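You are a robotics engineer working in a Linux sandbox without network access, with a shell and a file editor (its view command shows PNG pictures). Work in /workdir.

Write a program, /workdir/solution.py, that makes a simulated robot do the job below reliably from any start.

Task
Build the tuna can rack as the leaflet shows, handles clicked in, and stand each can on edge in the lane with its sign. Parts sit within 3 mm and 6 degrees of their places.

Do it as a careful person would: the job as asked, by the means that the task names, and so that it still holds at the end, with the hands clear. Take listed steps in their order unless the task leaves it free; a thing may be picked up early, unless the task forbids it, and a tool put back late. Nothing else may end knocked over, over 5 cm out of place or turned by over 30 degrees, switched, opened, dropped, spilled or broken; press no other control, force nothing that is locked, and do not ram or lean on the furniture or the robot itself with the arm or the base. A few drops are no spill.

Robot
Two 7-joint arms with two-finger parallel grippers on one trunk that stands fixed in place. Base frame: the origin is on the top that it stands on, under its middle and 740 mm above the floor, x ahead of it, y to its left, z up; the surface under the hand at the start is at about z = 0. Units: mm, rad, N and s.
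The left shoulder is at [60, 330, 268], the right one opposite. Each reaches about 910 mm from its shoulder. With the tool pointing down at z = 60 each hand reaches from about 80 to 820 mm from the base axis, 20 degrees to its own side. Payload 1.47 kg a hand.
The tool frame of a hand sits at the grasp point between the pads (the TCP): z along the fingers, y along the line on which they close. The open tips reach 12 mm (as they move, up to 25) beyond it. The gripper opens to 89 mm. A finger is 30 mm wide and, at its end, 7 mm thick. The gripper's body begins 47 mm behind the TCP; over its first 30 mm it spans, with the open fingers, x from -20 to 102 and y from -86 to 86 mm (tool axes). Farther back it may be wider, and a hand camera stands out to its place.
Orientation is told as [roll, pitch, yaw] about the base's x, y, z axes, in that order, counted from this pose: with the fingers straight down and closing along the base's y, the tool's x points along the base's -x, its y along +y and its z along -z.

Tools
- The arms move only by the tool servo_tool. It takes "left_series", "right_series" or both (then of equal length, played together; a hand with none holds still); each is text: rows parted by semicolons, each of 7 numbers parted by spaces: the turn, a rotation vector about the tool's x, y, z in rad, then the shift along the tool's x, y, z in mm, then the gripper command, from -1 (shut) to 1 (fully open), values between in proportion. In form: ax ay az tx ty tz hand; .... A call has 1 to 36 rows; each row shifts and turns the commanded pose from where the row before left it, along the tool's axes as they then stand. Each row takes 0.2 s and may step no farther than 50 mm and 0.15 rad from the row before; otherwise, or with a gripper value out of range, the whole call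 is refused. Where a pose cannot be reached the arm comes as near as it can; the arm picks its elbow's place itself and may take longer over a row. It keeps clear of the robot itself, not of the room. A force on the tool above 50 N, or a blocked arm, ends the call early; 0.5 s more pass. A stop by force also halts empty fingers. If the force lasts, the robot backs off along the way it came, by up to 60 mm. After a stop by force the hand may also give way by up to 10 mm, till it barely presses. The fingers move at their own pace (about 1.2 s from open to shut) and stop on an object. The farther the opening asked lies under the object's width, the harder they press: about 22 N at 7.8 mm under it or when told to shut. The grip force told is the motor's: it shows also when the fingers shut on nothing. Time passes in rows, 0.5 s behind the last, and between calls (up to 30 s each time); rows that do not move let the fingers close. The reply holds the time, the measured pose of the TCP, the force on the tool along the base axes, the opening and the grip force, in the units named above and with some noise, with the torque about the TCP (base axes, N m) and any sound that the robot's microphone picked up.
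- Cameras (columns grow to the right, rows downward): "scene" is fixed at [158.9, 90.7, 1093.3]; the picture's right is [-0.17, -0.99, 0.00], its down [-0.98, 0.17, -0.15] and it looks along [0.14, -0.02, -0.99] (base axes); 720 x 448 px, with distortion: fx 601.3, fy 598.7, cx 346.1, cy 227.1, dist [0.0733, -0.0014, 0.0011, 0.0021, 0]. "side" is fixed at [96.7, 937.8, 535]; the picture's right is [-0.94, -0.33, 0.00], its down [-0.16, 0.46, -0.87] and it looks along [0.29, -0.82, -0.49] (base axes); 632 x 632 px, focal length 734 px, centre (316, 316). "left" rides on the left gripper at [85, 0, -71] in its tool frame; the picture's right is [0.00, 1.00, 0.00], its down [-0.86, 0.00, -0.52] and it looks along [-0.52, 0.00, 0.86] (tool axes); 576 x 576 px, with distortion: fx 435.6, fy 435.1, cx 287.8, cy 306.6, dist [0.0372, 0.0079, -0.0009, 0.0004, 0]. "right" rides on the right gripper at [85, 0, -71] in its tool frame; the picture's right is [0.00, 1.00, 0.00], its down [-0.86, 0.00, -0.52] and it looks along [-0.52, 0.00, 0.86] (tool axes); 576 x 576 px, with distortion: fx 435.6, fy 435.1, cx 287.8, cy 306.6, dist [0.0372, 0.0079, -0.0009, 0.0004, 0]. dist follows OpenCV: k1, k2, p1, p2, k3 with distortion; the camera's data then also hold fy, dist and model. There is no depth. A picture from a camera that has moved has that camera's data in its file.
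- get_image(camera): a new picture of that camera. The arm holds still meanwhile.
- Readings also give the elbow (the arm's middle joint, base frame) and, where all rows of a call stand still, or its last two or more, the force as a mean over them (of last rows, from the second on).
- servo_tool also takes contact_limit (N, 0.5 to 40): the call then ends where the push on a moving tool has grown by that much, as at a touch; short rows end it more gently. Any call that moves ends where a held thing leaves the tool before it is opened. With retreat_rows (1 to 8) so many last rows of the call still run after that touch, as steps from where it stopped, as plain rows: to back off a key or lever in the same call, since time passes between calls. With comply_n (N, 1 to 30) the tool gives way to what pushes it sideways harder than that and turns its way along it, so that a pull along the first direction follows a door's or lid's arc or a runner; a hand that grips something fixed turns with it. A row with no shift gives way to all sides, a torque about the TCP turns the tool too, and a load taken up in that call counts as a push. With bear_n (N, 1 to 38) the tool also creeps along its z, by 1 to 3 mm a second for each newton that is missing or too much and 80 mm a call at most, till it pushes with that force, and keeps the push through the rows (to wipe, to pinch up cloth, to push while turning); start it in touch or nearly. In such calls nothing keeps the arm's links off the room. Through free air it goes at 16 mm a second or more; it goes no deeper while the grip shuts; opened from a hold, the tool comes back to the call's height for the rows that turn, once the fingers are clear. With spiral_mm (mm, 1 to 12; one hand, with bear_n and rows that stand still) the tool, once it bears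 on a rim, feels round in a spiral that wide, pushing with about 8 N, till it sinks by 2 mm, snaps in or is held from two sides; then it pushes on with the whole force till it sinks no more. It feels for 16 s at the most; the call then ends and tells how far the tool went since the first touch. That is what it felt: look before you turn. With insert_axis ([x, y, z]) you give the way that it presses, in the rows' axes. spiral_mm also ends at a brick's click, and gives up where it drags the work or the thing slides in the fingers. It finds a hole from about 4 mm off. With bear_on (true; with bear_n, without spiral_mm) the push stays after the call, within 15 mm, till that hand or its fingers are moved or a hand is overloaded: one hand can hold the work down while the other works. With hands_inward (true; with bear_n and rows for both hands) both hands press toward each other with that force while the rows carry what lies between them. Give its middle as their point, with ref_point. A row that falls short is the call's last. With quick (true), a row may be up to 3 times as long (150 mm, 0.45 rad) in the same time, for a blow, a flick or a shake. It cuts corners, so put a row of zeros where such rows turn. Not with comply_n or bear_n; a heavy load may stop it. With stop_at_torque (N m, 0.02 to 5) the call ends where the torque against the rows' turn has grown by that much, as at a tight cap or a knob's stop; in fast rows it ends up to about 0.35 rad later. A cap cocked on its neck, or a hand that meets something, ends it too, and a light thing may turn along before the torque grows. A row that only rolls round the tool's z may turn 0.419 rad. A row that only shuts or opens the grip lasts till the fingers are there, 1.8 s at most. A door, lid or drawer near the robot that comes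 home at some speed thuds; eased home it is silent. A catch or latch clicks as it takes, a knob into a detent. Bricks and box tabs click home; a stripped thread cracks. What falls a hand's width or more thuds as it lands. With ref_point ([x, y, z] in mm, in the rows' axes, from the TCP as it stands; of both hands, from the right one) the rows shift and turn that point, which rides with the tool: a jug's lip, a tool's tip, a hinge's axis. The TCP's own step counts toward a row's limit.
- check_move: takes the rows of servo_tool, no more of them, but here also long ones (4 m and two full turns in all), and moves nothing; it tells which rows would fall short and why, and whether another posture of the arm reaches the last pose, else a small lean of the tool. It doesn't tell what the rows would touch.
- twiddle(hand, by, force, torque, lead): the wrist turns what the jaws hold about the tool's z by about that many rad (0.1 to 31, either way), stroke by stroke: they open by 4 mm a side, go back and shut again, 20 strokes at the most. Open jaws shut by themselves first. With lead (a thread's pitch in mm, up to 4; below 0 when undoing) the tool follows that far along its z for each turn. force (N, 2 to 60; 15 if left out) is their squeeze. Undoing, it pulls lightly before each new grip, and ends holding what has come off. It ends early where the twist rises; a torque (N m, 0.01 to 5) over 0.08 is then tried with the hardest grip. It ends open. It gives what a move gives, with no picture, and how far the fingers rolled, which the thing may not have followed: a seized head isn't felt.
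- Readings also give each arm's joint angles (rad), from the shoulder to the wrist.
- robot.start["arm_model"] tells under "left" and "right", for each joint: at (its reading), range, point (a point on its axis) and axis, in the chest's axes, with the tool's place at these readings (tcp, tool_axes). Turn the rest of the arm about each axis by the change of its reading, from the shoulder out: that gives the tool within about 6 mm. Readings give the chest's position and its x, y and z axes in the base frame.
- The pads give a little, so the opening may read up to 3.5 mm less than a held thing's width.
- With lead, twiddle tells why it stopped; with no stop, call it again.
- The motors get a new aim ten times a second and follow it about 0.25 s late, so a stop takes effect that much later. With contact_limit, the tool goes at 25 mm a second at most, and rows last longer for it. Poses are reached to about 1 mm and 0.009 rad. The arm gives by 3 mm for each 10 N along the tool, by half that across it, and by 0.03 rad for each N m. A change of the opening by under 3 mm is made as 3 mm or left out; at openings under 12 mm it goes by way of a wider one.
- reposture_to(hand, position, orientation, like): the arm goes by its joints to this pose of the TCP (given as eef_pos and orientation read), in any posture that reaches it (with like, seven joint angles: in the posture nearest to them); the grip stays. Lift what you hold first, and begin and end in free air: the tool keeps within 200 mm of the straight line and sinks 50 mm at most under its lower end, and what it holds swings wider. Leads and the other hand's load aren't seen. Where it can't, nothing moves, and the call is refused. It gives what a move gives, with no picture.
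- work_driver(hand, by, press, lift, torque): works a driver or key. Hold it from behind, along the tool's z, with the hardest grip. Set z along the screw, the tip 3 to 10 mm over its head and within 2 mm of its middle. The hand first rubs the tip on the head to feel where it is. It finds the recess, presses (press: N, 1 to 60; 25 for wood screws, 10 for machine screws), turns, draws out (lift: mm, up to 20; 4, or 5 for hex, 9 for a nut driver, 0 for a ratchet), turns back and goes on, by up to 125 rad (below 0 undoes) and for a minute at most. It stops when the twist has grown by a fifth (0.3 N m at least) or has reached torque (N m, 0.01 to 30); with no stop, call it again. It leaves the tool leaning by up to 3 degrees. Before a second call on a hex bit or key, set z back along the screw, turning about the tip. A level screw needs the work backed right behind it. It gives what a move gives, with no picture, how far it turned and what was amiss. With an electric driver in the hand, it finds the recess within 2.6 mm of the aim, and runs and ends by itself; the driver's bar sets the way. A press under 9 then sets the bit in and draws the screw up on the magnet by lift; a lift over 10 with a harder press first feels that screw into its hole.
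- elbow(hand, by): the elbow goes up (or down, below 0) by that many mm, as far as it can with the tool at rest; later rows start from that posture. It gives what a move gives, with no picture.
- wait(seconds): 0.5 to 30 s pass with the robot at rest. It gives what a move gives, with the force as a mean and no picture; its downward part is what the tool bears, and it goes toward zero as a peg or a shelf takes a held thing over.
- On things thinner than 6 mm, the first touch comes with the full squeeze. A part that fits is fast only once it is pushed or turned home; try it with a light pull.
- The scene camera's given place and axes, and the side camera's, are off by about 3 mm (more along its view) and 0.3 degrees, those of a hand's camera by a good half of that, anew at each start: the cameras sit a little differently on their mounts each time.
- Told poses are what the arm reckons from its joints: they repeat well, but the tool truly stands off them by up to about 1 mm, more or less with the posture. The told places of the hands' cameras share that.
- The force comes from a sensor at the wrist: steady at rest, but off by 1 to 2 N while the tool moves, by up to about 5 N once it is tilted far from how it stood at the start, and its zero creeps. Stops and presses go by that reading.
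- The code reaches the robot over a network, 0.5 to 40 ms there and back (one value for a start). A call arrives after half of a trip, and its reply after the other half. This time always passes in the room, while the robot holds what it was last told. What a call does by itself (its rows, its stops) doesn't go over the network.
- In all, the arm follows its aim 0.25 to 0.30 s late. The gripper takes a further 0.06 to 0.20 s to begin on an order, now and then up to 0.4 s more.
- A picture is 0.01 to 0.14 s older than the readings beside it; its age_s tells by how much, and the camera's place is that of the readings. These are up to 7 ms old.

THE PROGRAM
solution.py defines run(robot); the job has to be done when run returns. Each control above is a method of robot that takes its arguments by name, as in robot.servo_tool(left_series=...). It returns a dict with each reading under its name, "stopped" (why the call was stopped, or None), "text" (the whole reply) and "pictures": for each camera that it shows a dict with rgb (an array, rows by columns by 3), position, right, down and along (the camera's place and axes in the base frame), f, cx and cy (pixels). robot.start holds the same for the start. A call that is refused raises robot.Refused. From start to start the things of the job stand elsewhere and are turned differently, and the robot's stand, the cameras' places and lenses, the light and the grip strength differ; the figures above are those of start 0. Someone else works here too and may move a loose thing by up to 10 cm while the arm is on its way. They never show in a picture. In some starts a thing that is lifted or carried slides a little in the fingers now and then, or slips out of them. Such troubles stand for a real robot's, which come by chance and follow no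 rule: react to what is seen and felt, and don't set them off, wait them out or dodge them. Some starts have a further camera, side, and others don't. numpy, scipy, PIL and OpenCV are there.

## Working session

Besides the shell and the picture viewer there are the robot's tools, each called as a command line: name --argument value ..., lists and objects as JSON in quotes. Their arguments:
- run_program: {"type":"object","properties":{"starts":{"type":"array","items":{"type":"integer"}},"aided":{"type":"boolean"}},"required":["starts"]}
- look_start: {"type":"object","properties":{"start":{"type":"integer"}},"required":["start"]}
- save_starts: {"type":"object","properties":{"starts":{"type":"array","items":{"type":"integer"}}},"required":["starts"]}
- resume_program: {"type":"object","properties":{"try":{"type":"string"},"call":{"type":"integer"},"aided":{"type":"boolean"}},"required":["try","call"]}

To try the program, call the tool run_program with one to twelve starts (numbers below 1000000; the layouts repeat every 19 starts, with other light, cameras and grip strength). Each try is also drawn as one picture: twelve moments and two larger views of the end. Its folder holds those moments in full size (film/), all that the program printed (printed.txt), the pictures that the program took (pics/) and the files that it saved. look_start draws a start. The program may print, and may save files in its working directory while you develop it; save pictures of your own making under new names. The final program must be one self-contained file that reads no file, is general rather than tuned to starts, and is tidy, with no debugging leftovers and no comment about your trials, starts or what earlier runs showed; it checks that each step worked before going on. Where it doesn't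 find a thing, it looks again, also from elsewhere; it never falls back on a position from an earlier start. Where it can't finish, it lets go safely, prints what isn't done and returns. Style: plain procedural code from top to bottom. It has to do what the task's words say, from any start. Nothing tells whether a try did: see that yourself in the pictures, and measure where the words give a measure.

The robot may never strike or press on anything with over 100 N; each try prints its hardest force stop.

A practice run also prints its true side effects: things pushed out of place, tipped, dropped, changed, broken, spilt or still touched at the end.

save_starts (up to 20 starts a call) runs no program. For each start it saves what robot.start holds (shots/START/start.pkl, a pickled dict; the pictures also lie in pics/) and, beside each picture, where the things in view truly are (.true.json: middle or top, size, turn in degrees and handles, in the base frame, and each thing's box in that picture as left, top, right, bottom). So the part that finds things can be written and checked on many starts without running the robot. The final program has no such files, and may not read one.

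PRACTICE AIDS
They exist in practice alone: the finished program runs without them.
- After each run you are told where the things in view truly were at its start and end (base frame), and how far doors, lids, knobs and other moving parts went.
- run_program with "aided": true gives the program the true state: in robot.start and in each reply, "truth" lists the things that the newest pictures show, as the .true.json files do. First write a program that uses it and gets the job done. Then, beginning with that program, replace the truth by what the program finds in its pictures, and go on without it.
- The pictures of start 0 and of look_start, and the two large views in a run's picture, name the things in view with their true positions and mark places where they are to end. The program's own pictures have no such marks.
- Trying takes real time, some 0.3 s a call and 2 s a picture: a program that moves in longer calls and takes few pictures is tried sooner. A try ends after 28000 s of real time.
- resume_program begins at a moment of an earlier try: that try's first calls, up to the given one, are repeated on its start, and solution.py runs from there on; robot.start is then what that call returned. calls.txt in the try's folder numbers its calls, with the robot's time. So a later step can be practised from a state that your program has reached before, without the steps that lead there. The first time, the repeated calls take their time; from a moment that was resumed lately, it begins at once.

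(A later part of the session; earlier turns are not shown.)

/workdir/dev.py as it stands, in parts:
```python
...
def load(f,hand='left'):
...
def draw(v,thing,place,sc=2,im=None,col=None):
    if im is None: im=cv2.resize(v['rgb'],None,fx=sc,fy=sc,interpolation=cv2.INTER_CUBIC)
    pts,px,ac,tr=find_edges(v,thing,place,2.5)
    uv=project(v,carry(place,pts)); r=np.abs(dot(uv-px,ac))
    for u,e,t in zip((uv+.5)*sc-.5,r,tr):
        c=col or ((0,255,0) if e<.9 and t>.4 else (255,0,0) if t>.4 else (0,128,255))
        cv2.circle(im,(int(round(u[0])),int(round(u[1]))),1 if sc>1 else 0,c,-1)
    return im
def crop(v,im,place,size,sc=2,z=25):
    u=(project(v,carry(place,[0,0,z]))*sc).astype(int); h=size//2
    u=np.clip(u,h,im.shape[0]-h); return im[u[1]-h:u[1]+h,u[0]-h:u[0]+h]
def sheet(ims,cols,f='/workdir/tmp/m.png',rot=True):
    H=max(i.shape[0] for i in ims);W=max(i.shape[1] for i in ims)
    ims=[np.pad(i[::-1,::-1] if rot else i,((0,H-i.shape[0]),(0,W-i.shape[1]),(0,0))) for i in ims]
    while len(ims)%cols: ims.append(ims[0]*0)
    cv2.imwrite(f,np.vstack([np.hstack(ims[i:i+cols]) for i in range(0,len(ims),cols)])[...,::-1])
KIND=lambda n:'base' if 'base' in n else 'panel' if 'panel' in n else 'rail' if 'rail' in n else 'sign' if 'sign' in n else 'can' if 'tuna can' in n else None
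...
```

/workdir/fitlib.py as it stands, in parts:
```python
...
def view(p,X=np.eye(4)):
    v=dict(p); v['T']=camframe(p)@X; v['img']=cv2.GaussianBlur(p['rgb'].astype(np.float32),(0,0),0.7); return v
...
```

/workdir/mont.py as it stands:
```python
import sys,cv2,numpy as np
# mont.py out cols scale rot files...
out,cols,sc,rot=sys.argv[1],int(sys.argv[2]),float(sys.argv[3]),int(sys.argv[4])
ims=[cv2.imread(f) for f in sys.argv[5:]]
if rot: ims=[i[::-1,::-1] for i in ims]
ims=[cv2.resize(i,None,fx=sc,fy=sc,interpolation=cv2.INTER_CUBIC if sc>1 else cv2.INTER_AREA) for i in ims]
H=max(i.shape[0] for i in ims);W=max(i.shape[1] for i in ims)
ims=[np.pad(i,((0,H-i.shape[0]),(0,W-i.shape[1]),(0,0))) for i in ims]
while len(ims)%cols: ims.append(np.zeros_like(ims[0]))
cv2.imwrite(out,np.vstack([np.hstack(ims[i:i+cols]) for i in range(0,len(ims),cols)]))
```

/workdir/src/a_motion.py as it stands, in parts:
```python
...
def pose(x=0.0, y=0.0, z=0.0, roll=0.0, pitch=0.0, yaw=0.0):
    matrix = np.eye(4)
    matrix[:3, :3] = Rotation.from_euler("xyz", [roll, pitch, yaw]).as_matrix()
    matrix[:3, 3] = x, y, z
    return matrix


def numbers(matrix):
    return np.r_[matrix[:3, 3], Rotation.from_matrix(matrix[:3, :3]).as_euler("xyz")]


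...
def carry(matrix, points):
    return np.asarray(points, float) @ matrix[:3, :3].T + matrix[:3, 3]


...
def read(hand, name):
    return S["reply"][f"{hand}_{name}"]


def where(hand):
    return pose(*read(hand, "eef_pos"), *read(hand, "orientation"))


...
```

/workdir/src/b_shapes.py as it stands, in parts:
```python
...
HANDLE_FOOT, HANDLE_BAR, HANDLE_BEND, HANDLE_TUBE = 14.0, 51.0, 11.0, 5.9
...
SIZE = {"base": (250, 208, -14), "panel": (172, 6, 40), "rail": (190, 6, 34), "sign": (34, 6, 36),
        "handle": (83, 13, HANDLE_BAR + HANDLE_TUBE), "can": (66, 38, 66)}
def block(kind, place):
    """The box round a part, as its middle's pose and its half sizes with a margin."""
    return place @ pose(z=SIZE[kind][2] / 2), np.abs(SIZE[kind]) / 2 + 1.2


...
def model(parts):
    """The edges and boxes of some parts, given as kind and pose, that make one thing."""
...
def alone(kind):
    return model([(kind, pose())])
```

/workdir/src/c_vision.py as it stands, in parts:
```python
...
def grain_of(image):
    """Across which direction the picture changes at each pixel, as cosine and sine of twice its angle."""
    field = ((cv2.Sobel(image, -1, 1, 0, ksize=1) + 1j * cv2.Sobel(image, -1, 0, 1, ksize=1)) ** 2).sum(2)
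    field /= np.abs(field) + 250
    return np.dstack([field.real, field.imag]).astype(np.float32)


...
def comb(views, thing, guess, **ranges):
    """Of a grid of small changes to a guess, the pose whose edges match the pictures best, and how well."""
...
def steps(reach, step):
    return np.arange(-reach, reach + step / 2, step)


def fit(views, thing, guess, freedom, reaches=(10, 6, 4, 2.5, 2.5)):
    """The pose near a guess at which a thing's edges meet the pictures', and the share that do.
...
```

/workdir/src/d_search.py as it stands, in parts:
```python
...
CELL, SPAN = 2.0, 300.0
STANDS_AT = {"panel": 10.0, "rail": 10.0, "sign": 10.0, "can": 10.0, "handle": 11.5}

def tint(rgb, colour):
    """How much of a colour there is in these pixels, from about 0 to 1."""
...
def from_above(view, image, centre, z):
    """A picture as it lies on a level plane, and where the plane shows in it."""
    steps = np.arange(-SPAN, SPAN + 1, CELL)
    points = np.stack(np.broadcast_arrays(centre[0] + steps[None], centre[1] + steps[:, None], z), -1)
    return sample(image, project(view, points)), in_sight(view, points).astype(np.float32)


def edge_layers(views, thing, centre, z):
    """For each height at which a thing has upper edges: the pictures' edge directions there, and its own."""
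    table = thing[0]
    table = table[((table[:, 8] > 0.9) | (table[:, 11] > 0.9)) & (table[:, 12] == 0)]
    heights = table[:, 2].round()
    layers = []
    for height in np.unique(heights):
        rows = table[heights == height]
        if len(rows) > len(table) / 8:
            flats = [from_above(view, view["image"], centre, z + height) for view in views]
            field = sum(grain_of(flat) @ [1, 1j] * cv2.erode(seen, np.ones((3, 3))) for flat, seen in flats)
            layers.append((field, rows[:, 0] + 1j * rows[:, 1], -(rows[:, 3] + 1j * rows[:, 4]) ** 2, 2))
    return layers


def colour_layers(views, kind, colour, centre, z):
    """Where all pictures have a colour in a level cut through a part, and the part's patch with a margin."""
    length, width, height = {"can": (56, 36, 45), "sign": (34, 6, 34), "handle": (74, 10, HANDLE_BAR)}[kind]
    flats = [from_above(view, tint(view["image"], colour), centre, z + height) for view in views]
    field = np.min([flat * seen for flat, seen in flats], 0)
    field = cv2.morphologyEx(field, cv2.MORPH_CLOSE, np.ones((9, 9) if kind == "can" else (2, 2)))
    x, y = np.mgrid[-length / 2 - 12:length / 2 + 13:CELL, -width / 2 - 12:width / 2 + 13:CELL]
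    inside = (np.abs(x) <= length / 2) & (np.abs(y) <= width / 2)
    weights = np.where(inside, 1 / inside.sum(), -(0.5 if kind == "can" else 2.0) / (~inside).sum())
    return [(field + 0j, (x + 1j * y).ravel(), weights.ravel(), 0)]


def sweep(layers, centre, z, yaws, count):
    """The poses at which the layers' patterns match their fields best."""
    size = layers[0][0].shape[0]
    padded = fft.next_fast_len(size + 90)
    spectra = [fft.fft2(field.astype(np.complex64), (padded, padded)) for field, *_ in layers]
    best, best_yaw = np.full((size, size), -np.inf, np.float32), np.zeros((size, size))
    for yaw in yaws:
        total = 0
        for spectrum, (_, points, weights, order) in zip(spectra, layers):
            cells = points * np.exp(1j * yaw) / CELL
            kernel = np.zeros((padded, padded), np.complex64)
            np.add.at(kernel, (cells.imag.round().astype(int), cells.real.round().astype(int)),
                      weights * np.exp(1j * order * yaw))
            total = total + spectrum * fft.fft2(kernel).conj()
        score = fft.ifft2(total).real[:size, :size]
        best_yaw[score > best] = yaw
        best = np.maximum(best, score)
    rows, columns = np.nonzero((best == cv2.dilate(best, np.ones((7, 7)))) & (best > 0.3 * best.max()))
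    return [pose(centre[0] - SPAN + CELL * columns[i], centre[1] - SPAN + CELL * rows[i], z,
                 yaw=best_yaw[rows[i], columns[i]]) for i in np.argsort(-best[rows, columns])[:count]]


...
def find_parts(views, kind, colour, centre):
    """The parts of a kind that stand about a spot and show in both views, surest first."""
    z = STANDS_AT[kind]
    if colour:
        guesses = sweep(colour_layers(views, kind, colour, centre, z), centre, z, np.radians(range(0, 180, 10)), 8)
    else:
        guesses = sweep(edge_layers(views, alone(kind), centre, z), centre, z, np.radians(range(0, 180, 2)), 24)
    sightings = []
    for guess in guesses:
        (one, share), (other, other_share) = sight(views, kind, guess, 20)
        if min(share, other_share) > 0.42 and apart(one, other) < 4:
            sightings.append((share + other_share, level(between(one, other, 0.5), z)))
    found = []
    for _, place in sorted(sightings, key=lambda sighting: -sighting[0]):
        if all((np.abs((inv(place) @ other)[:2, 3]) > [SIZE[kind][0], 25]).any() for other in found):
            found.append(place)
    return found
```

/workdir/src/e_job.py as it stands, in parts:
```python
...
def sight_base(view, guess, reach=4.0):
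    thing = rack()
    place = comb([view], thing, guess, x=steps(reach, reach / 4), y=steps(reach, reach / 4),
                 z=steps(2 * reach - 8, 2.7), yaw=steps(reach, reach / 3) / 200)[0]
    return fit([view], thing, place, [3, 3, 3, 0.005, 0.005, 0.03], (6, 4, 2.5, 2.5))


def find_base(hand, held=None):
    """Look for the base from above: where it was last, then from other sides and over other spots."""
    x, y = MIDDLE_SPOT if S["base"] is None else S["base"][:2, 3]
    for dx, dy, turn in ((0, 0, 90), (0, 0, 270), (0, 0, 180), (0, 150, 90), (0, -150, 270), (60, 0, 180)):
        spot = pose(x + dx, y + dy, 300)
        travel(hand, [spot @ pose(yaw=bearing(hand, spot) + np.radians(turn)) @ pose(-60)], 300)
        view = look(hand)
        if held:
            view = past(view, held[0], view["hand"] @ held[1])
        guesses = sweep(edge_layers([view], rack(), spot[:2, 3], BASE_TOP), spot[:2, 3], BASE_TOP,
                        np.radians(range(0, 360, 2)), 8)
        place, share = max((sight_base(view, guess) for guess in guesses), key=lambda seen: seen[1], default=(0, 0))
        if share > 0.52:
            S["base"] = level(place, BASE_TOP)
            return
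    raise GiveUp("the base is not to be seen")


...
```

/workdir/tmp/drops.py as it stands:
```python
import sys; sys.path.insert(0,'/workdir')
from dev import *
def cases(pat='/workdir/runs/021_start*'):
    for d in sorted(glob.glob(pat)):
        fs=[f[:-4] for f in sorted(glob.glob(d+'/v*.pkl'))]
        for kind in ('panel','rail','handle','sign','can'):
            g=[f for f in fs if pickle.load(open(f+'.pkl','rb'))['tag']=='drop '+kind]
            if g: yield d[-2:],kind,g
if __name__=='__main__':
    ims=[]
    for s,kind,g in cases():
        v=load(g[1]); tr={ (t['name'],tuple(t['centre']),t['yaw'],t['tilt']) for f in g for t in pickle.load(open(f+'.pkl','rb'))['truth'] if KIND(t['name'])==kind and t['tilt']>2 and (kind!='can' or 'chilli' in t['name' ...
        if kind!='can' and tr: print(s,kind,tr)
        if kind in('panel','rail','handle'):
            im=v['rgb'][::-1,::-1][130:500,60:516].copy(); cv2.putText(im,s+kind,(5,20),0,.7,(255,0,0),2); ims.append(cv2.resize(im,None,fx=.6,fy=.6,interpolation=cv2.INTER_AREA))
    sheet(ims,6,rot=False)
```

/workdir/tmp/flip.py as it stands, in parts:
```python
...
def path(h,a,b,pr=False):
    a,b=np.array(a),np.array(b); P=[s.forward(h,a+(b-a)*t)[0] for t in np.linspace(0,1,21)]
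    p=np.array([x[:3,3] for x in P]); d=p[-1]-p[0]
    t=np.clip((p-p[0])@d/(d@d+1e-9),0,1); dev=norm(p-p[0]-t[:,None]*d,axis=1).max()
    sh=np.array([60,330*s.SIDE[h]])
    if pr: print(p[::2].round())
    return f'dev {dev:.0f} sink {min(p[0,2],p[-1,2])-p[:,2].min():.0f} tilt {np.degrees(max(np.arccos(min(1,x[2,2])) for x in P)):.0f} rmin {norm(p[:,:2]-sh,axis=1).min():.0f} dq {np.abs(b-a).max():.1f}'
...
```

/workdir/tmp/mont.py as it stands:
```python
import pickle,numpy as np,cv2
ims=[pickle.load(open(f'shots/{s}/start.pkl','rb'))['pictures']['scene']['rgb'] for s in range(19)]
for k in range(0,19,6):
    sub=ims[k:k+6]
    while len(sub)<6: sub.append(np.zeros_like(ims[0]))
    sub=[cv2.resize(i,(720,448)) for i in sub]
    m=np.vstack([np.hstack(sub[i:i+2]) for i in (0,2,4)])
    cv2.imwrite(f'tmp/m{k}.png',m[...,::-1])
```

View /workdir/runs/022_start20/film.png

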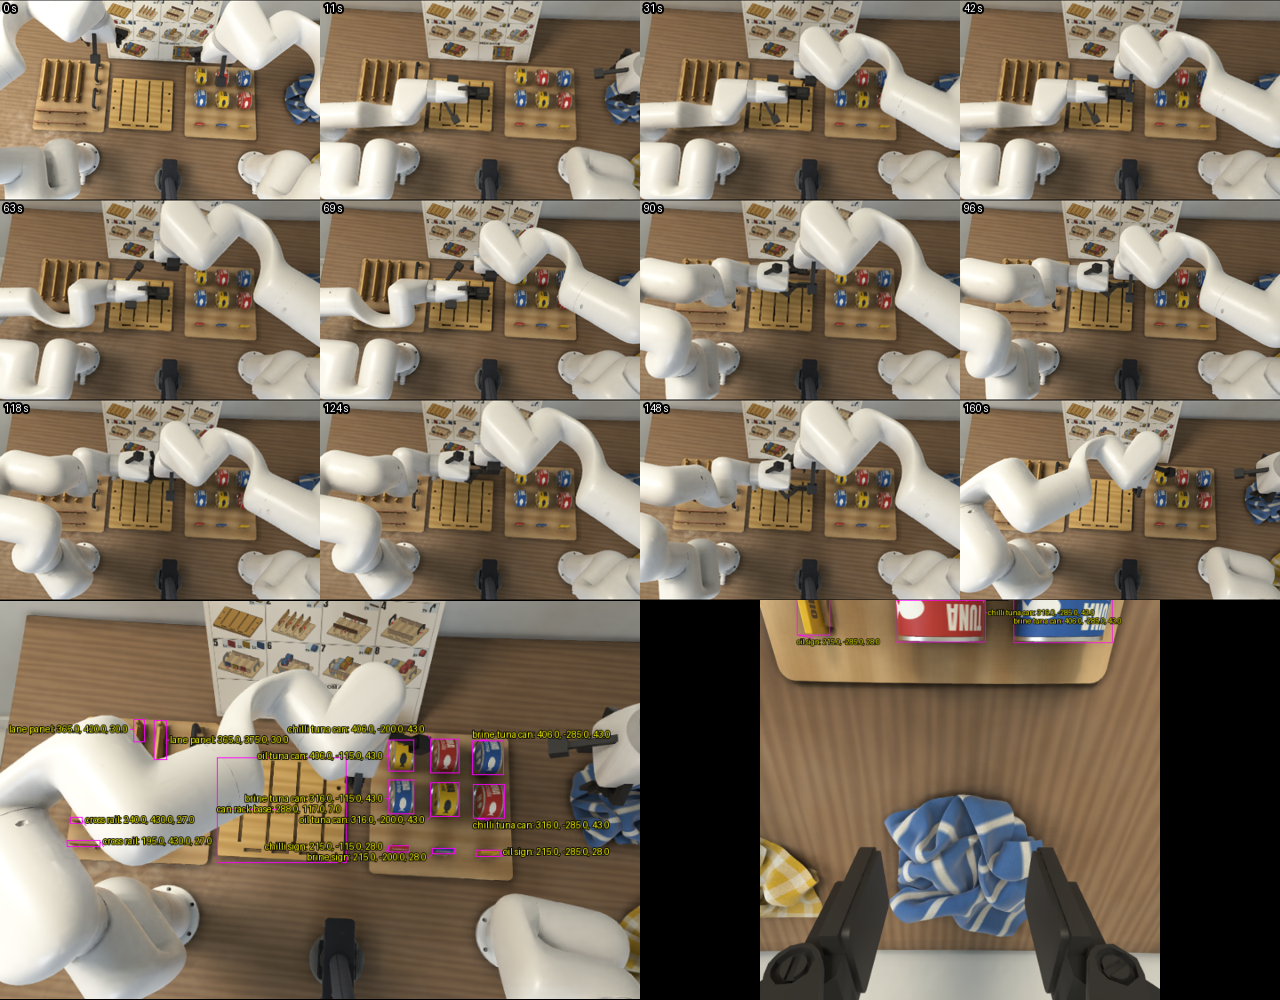

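```bash
cd /workdir; python3 - <<'E'
s=open('src/d_search.py').read()
a=s.index('def edge_layers('); b=s.index('def sweep(')
s=s[:a]+'''def edge_layers(views, thing, centre, z):
    """For each height at which a thing has upper edges: the pictures' edge directions there, and its own."""
    table = thing[0]
    table = table[(np.maximum(table[:, 8], table[:, 11]) > 0.6) & (table[:, 12] == 0) & (np.abs(table[:, 5]) < 0.5)]
    heights = table[:, 2].round()
    layers = []
    for height in np.unique(heights):
        rows = table[heights == height]
        if len(rows) > len(table) / 8:
            flats = [from_above(view, view["image"], centre, z + height) for view in views]
            field = sum(grain_of(flat) @ [1, 1j] * cv2.erode(seen, np.ones((3, 3))) for flat, seen in flats)
            layers.append((field, rows[:, 0] + 1j * rows[:, 1], -(rows[:, 3] + 1j * rows[:, 4]) ** 2 / len(table), 2))
    return layers


def colour_layers(views, kind, colour, centre, z, roll=0.0):
    """Where all pictures have a colour at the height of a part's core, and the core's patch with a margin."""
    length, width = {"can": (56, 36), "sign": (34, 6 + 28 * abs(np.sin(roll))), "handle": (74, 10)}[kind]
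    flats = [from_above(view, tint(view["image"], colour), centre, z) for view in views]
    field = np.min([np.where(seen, flat, 1) for flat, seen in flats], 0) * (sum(seen for _, seen in flats) >= 2)
    field = cv2.morphologyEx(field, cv2.MORPH_CLOSE, np.ones((9, 9) if kind == "can" else (2, 2)))
    x, y = np.mgrid[-length / 2 - 12:length / 2 + 13:CELL, -width / 2 - 12:width / 2 + 13:CELL]
    inside = (np.abs(x) <= length / 2) & (np.abs(y) <= width / 2)
    weights = np.where(inside, 1 / inside.sum(), -(0.5 if kind == "can" else 2.0) / (~inside).sum())
    return [(field + 0j, (x + 1j * y).ravel(), weights.ravel(), 0)]


'''+s[b:]
s=s.replace('''STANDS_AT = {''','''CORE = {"panel": 20.0, "rail": 17.0, "sign": 18.0, "can": 45.0, "handle": HANDLE_BAR}
STANDS_AT = {''')
s=s.replace('''    return [pose(centre[0] - SPAN + CELL * columns[i], centre[1] - SPAN + CELL * rows[i], z,
                 yaw=best_yaw[rows[i], columns[i]]) for i in np.argsort(-best[rows, columns])[:count]]''','''    peaks = sorted(zip(best[rows, columns], columns, rows), reverse=True)[:count]
    return [(score, pose(centre[0] - SPAN + CELL * i, centre[1] - SPAN + CELL * j, z, yaw=best_yaw[j, i]))
            for score, i, j in peaks]''').replace('''"""The poses at which the layers' patterns match their fields best."""''','''"""The scores and poses at which the layers' patterns match their fields best."""''')
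s=s.replace('''        guesses = sweep(colour_layers(views, kind, colour, centre, z), centre, z, np.radians(range(0, 180, 10)), 8)''','''        layers = colour_layers(views, kind, colour, centre, z + CORE[kind])
        guesses = sweep(layers, centre, z, np.radians(range(0, 180, 10)), 8)''').replace('    for guess in guesses:\n        (one','    for _, guess in guesses:\n        (one')
s+='''

def settle(views, kind, guess):
    """A fallen part's pose from a rough guess, and the share of its edges that the pictures show there."""
    thing, turn = alone(kind), 6 / max(SIZE[kind][0], 40)
    place = comb(views, thing, guess, x=steps(18, 2), y=steps(4, 2), z=steps(4, 2), yaw=steps(2 * turn, turn / 2))[0]
    place = comb(views, thing, place, x=steps(2, 2), y=steps(4, 2), z=steps(2, 2), roll=steps(0.2, 0.1),
                 pitch=steps(turn, turn / 2))[0]
    return fit(views, thing, place, [3, 3, 3, 0.1, 0.05, 0.05], (5, 4, 2.5, 2.5))


def find_fallen(views, kind, colour, centre):
    """The parts of a kind about a spot, standing, leaning or lying at any height, with their shares, surest first."""
    guesses = []
    for roll in np.radians({"can": [0], "handle": [0]}.get(kind, [0, 25, 50, 70, 90])):
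        lie = pose(roll=roll) @ pose(z=-CORE[kind])
        lowest = 6 if kind == "handle" else CORE[kind] * np.cos(roll) + 3 * np.sin(roll)
        for z in lowest + np.arange(0, 80 if kind == "handle" else 50, 8 if colour else 5):
            if colour:
                layers = colour_layers(views, kind, colour, centre, z, roll)
            else:
                layers = edge_layers(views, model([(kind, lie)]), centre, z)
            yaws = np.radians(range(0, 360 if 0 < roll < 1.5 else 180, 10 if colour else 2))
            guesses += [(score, place) + (roll,) for score, place in sweep(layers, centre, z, yaws, 6)]
    return guesses
'''
open('src/d_search.py','w').write(s)
s=open('src/e_job.py').read()
s=s.replace("sight_base(view, guess) for guess in guesses","sight_base(view, guess) for _, guess in guesses")
open('src/e_job.py','w').write(s)
E
cat > tmp/t7.py <<'E'
import sys; sys.path.insert(0,'/workdir/tmp')
from drops import *
C=[c for c in cases() if c[1] in ('panel','rail') and (c[0]+c[1]) in '20panel 20rail 38panel 40panel 40rail 41panel 44panel 44rail 50rail 53panel'.split()]
C+=[('r48','rail',['/workdir/runs/019_start48/v016','/workdir/runs/019_start48/v017']),('r46','panel',['/workdir/runs/019_start46/v013','/workdir/runs/019_start46/v014']),('r49','rail',['/workdir/runs/019_start49/v017','/workdir/runs/019_start49/v018'])]
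for s,kind,g in C[int(sys.argv[1])::2]:
    vs=[load(f) for f in g]; c=np.mean([v['hand'][:2,3] for v in (vs[0],vs[-1])],0); t=time.time()
    G=find_fallen(vs,kind,None,c); G.sort(key=lambda g:-g[0])
    pickle.dump((s,kind,g,c,G),open(f'/workdir/tmp/G_{s}{kind}.pkl','wb'))
    tr={tuple(t['centre'])+(t['yaw'],t['tilt']) for f in g for t in pickle.load(open(f+'.pkl','rb'))['truth'] if KIND(t['name'])==kind}
    out=[]
    for T in tr:
        r=[i for i,(sc,p,roll) in enumerate(G) if norm((np.abs((inv(p)@np.r_[T[:3],1])[:3])/[20,6,6]))<1.2 and abs((np.degrees(numbers(p)[5])-T[3]+90)%180-90)<5]
        out.append((T[2],T[4],r[0] if r else None, round(float(G[r[0]][0]),2) if r else None))
    print(s,kind,'%.0fs'%(time.time()-t),'top %.2f'%G[0][0],out,flush=True)
E
(OMP_NUM_THREADS=1 timeout 560 python3 tmp/t7.py 0 > tmp/o0.txt 2>&1 &  OMP_NUM_THREADS=1 timeout 560 python3 tmp/t7.py 1 > tmp/o1.txt 2>&1; wait); cat tmp/o0.txt tmp/o1.txt
```

```text
20 panel 53s top 2.30 [(30.0, 0, 23, 1.82), (30.0, 0, 159, 1.29), (30.0, 0, None, None), (30.0, 0, 45, 1.64)]
38 panel 49s top 2.44 [(30.0, 0, 126, 1.48), (30.0, 0, 84, 1.7), (13.0, 90, 0, 2.44), (30.0, 0, 79, 1.73)]
40 rail 39s top 2.19 [(31.0, 0, 0, 2.19), (27.0, 0, None, None)]
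44 panel 41s top 2.00 [(30.0, 0, None, None), (30.0, 0, None, None), (34.0, 0, 103, 1.32), (30.0, 0, None, None)]
50 rail 38s top 2.25 [(27.0, 5, 0, 2.25), (19.0, 65, 146, 1.51)]
r48 rail 36s top 1.15 [(3.0, 90, 87, 0.96), (27.0, 0, 2, 1.13)]
r49 rail 38s top 1.43 [(13.0, 90, 142, 1.01), (27.0, 0, 1, 1.26)]
20 rail 45s top 2.13 [(27.0, 0, 112, 1.63), (22.0, 90, 30, 1.81)]
40 panel 50s top 2.34 [(30.0, 0, 115, 1.62), (25.0, 93, 1, 2.28), (30.0, 0, 142, 1.56), (30.0, 0, 65, 1.82)]
41 panel 48s top 2.28 [(30.0, 0, 63, 1.69), (30.0, 0, 28, 1.83), (30.0, 6, 40, 1.75), (13.0, 90, 0, 2.28)]
44 rail 40s top 2.31 [(27.0, 0, 1, 2.26), (27.0, 0, 0, 2.31)]
53 panel 39s top 2.20 [(30.0, 0, 113, 1.54), (30.0, 0, 104, 1.56), (30.0, 0, 137, 1.47), (30.0, 0, 100, 1.58)]
r46 panel 39s top 1.37 [(19.0, 72, 0, 1.37), (30.0, 0, 131, 0.9), (26.0, 0, None, None), (26.0, 0, None, None)]
```

```bash
cd /workdir; cat > tmp/t8.py <<'E'
import sys; sys.path.insert(0,'/workdir/tmp')
from drops import *
def thing_of(kind):
    table,blocks=alone(kind); cross=table[np.abs(table[:,3])<0.5]
    return np.vstack([table,cross,cross]),blocks
for f in sorted(glob.glob('/workdir/tmp/G_*.pkl'))[int(sys.argv[1])::2]:
    s,kind,g,c,G=pickle.load(open(f,'rb')); vs=[load(f) for f in g]; t=time.time(); thing=thing_of(kind); turn=6/max(SIZE[kind][0],40)
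    R=[]
    for sc,p,roll in G:
        for r in {roll,roll-np.pi}:
            if roll==0 and r!=0: continue
            R.append(comb(vs,thing,p@pose(roll=r,z=0)@pose(z=-CORE[kind]),x=steps(18,1.5),y=steps(2,2),z=steps(2,2)))
    R.sort(key=lambda r:-r[1]); t1=time.time()-t
    F=[]
    for i,(p,sc) in enumerate(R[:40]):
        p=comb(vs,thing,p,x=steps(1.5,1.5),y=steps(3,1.5),z=steps(1.5,1.5),roll=steps(.15,.15),yaw=steps(turn,turn))[0]
        p,sh=fit(vs,thing,p,[3,3,3,.1,.05,.05],(5,4,2.5,2.5)); F.append((sh,i,p))
    F.sort(key=lambda r:-r[0]); K=[]
    for sh,i,p in F:
        if all(norm(carry(p,[0,0,CORE[kind]])-carry(q,[0,0,CORE[kind]]))>12 for _,_,q in K): K.append((sh,i,p))
    tr={tuple(t['centre'])+(t['yaw'],t['tilt']) for f in g for t in pickle.load(open(f+'.pkl','rb'))['truth'] if KIND(t['name'])==kind}
    out=[]
    for sh,i,p in K[:6]:
        cc=carry(p,[0,0,CORE[kind]]); T=min(tr,key=lambda T:norm(cc-T[:3])); e=norm(cc-T[:3])
        out.append('%.2f#%d %s'%(sh,i,'OK(e%.1f z%d t%d/%d)'%(e,T[2],T[4],np.degrees(np.arccos(p[2,2]))) if e<5 else 'x'))
    print(s,kind,'%.0f/%.0fs'%(t1,time.time()-t),' | '.join(out),flush=True)
E
cat > tmp/par.sh <<'E'
cd /workdir; (OMP_NUM_THREADS=1 timeout 570 python3 $1 0 $2 > tmp/o0.txt 2>&1 &  OMP_NUM_THREADS=1 timeout 570 python3 $1 1 $2 > tmp/o1.txt 2>&1; wait); cat tmp/o0.txt tmp/o1.txt
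E
sh tmp/par.sh tmp/t8.py
```

```text
20 panel 11/14s 0.61#0 OK(e0.2 z30 t0/0) | 0.56#9 x | 0.55#1 OK(e0.9 z30 t0/0) | 0.50#21 x | 0.48#4 OK(e3.7 z30 t0/88) | 0.43#37 x
38 panel 11/14s 0.53#10 OK(e0.9 z30 t0/0) | 0.52#29 OK(e0.7 z13 t90/90) | 0.52#4 OK(e1.0 z30 t0/0) | 0.44#23 x | 0.42#12 x | 0.38#22 x
40 rail 10/12s 0.73#3 OK(e1.5 z31 t0/0) | 0.51#1 x | 0.47#20 x | 0.34#29 x | 0.34#36 x | 0.34#18 x
44 panel 12/15s 0.56#12 OK(e1.3 z34 t0/0) | 0.44#39 x | 0.43#8 x | 0.40#3 x | 0.38#38 x | 0.36#16 x
50 rail 11/15s 0.62#22 OK(e1.5 z19 t65/64) | 0.62#3 OK(e1.6 z27 t5/4) | 0.55#0 x | 0.48#14 x | 0.46#5 x | 0.44#18 x
r46 panel 9/11s 0.56#5 OK(e0.9 z19 t72/71) | 0.52#1 x | 0.50#21 x | 0.48#12 x | 0.40#33 x | 0.39#28 x
r49 rail 7/8s 0.59#0 OK(e4.6 z13 t90/91) | 0.58#37 OK(e4.4 z27 t0/1) | 0.46#12 x | 0.45#17 x | 0.42#36 x | 0.41#32 x
20 rail 11/13s 0.69#0 OK(e0.7 z22 t90/91) | 0.50#10 x | 0.47#16 x | 0.47#21 x | 0.36#19 x | 0.36#4 x
40 panel 12/14s 0.65#0 OK(e1.5 z30 t0/0) | 0.60#1 OK(e1.5 z30 t0/0) | 0.59#6 OK(e1.5 z30 t0/0) | 0.59#7 OK(e1.5 z25 t93/93) | 0.38#30 x | 0.37#39 x
41 panel 12/15s 0.64#3 OK(e1.2 z30 t0/0) | 0.64#1 OK(e1.2 z30 t0/0) | 0.60#30 OK(e1.7 z13 t90/89) | 0.60#35 OK(e0.9 z30 t6/5) | 0.52#0 x | 0.47#38 x
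44 rail 11/14s 0.62#1 OK(e0.6 z27 t0/0) | 0.59#14 OK(e1.5 z27 t0/0) | 0.48#3 x | 0.46#7 x | 0.44#8 x | 0.43#10 x
53 panel 12/16s 0.62#11 OK(e0.4 z30 t0/0) | 0.62#0 OK(e0.9 z30 t0/0) | 0.60#2 OK(e0.5 z30 t0/0) | 0.59#1 OK(e0.1 z30 t0/0) | 0.45#3 x | 0.42#38 x
r48 rail 8/10s 0.65#2 OK(e1.6 z3 t90/90) | 0.49#32 OK(e1.2 z27 t0/0) | 0.44#16 x | 0.38#17 x | 0.37#8 x | 0.36#35 x
```

```bash
cd /workdir; cat >> tmp/t8.py <<'E'
    pickle.dump((s,kind,g,[(sh,p,min(norm(carry(p,[0,0,CORE[kind]])-T[:3]) for T in tr)) for sh,i,p in K]),open(f'/workdir/tmp/K_{s}{kind}.pkl','wb'))
E
sh tmp/par.sh tmp/t8.py >/dev/null; cat > tmp/t9.py <<'E'
import sys; sys.path.insert(0,'/workdir/tmp')
from drops import *
ims=[]
for f in sorted(glob.glob('/workdir/tmp/K_*.pkl')):
    s,kind,g,K=pickle.load(open(f,'rb')); vs=[load(f) for f in g]
    for sh,p,e in K:
        if e>5 and sh>0.49:
            for v in (vs[0],vs[-1]):
                im=crop(v,draw(v,alone(kind),p,1),p,270,1,10)[::-1,::-1].copy(); cv2.putText(im,'%s%s %.2f'%(s,kind,sh),(5,15),0,.5,(255,0,0),2); ims.append(im)
sheet(ims,6,rot=False)
E
python3 tmp/t9.py
```

```text
(no output)
```

View /workdir/tmp/m.png

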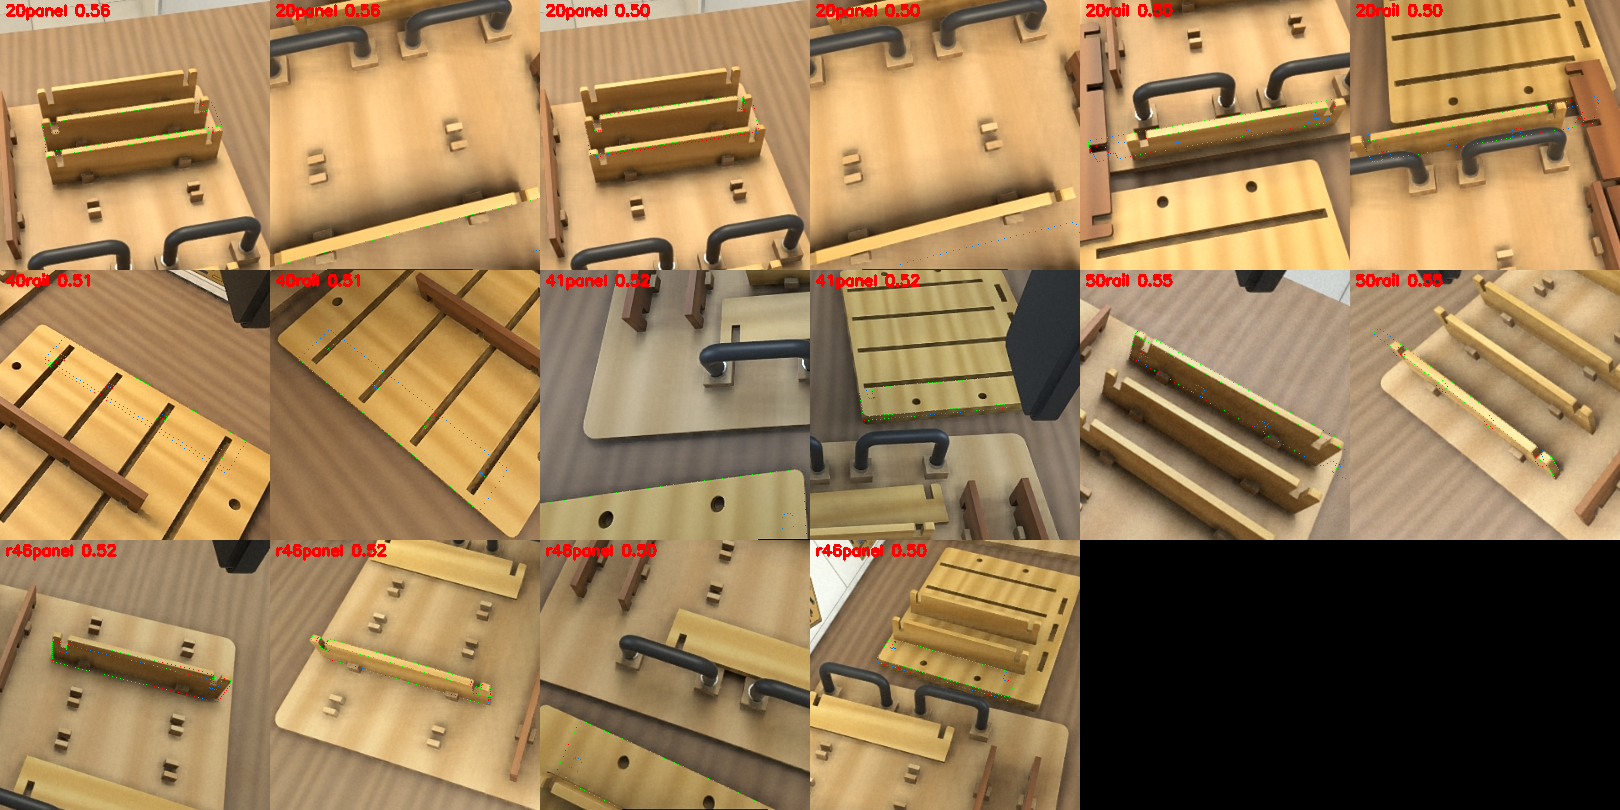

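```bash
cd /workdir; python3 - <<'E'
s=open('src/d_search.py').read()
a=s.index('def settle(')
s=s[:a]+'''def core(kind, place):
    return place @ pose(z=CORE[kind])


def sunk_in(kind, place, blocks):
    """Whether a part at this pose would lie in the table or in one of these boxes."""
    length, _, height = SIZE[kind]
    points = carry(place, [(x * length, 0, z * height) for x in steps(0.4, 0.1) for z in (0.3, 0.6, 0.9)])
    inside = [(np.abs(carry(inv(middle), points)) < half).all(1) for middle, half in blocks]
    return np.any([points[:, 2] < 0, *inside], 0).mean() > 0.3


def fallen_guesses(views, kind, colour, centre):
    """Rough poses for a part that may stand, lean or lie at any height."""
    turns = {"handle": [pose(roll=roll) for roll in np.radians(range(0, 360, 15))],
             "can": [pose(yaw=yaw) for yaw in np.radians(range(0, 180, 15))],
             "sign": [pose(), pose(pitch=np.pi / 2)]}.get(kind, [pose(), pose(roll=np.pi)])
    guesses = []
    for roll in np.radians([0] if kind in ("can", "handle") else [0, 25, 50, 70, 90]):
        lowest = 6 if kind == "handle" else CORE[kind] * np.cos(roll) + 3 * np.sin(roll)
        for z in lowest + np.arange(0, 80 if kind == "handle" else 50, 7 if colour else 5):
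            if colour:
                layers, count = colour_layers(views, kind, colour, centre, z, roll), 2
            else:
                layers, count = edge_layers(views, model([(kind, pose(roll=roll) @ pose(z=-CORE[kind]))]), centre, z), 8
            yaws = np.radians(range(0, 360 if 0 < roll < 1.5 else 180, 10 if colour else 2))
            guesses += [place @ pose(roll=roll) @ turn @ pose(z=-CORE[kind])
                        for place in sweep(layers, centre, z, yaws, count) for turn in turns]
    return guesses


def find_fallen(views, kind, colour, centre, blocks):
    """The likeliest pose of a part that has fallen about a spot, outside these boxes, or None."""
    table, own = alone(kind)
    ends = table[np.abs(table[:, 3]) < 0.5]
    thing, turn = (np.vstack([table, ends, ends]), own), 6 / max(SIZE[kind][0], 40)
    aside = steps(6 if colour else 2, 2)
    rough = [comb(views, thing, guess, x=steps(9 if colour else 18, 1.5), y=aside, z=aside)
             for guess in fallen_guesses(views, kind, colour, centre) if not sunk_in(kind, guess, blocks)]
    best, best_share = None, 0.45
    for place, _ in sorted(rough, key=lambda result: -result[1])[:60]:
        place = comb(views, thing, place, x=steps(1.5, 1.5), y=steps(3, 1.5), z=steps(1.5, 1.5),
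                     roll=steps(0.15, 0.15), yaw=steps(turn, turn))[0]
        place, share = fit(views, thing, place, [3, 3, 3, 0.1, 0.002 if kind == "can" else 0.1, 0.1], (5, 4, 2.5, 2.5))
        if share > best_share and not sunk_in(kind, place, blocks):
            best, best_share = place, share
    return best, best_share
'''
s=s.replace('''    peaks = sorted(zip(best[rows, columns], columns, rows), reverse=True)[:count]
    return [(score, pose(centre[0] - SPAN + CELL * i, centre[1] - SPAN + CELL * j, z, yaw=best_yaw[j, i]))
            for score, i, j in peaks]''','''    return [pose(centre[0] - SPAN + CELL * columns[i], centre[1] - SPAN + CELL * rows[i], z,
                 yaw=best_yaw[rows[i], columns[i]]) for i in np.argsort(-best[rows, columns])[:count]]''').replace('''"""The scores and poses at which''','''"""The poses at which''').replace("for _, guess in guesses","for guess in guesses").replace(" / len(table), 2))",", 2))")
open('src/d_search.py','w').write(s)
s=open('src/e_job.py').read()
s=s.replace("for _, guess in guesses","for guess in guesses")
open('src/e_job.py','w').write(s)
E
cat > tmp/t10.py <<'E'
import sys; sys.path.insert(0,'/workdir/tmp')
from drops import *
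C=[c for c in cases() if c[1]=='handle' or (c[0]+c[1]) in '44sign 47sign 44can 53can 41can'.split()]
ims=[]
for s,kind,g in C[int(sys.argv[1])::2]:
    vs=[load(f) for f in g]; c=np.mean([v['hand'][:2,3] for v in (vs[0],vs[-1])],0); t=time.time()
    base=vs[0]['base']; blocks=[block('base',base)]
    colour={'handle':'dark','sign':'blue','can':'red'}[kind]
    out=[]
    for k in range(2 if kind!='sign' else 1):
        p,sh=find_fallen(vs,kind,colour,c,blocks)
        if p is None: out.append('none'); break
        out.append('%.2f %s tilt %d'%(sh,core(kind,p)[:3,3].round(),np.degrees(np.arccos(p[2,2]))))
        m,h=block(kind,p); blocks.append((m,h+8))
        im=crop(vs[1],draw(vs[1],alone(kind),p,2),p,260,2,25)[::-1,::-1].copy(); cv2.putText(im,'%s%s %.2f'%(s,kind,sh),(5,15),0,.5,(255,0,0),2); ims.append(im)
    print(s,kind,'%.0fs'%(time.time()-t),out,flush=True)
sheet(ims,6,f'/workdir/tmp/m{sys.argv[1]}.png',rot=False)
E
sh tmp/par.sh tmp/t10.py; python3 mont.py tmp/m.png 1 1 0 tmp/m0.png tmp/m1.png
```

```text
20 handle 34s ['0.71 [324. 213.  20.] tilt 92', '0.60 [294. 309.  63.] tilt 10']
40 handle 35s ['0.71 [295. 299.  63.] tilt 0', '0.59 [381. 262.  61.] tilt 0']
41 can 22s ['0.76 [ 432. -209.   56.] tilt 0', '0.71 [ 367. -336.   56.] tilt 0']
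44 sign 17s ['0.48 [ 313. -129.    7.] tilt 93']
47 handle 41s ['0.60 [454. 351.  62.] tilt 0', 'none']
50 handle 37s ['0.61 [405. 351.  63.] tilt 0', 'none']
53 can 19s ['0.72 [ 265. -284.   56.] tilt 1', '0.68 [ 402. -202.   55.] tilt 0']
38 handle 28s ['0.56 [345. 299.  64.] tilt 0', 'none']
41 handle 31s ['0.63 [460. 248.  63.] tilt 1', 'none']
44 handle 45s ['0.67 [288. 292.  62.] tilt 0', '0.55 [385. 259.  60.] tilt 0']
44 can 12s ['0.74 [314.  47.  59.] tilt 0', 'none']
47 sign 16s ['0.52 [ 423. -232.   67.] tilt 61']
53 handle 43s ['0.66 [289. 289.  63.] tilt 0', '0.63 [399. 289.  63.] tilt 0']
```

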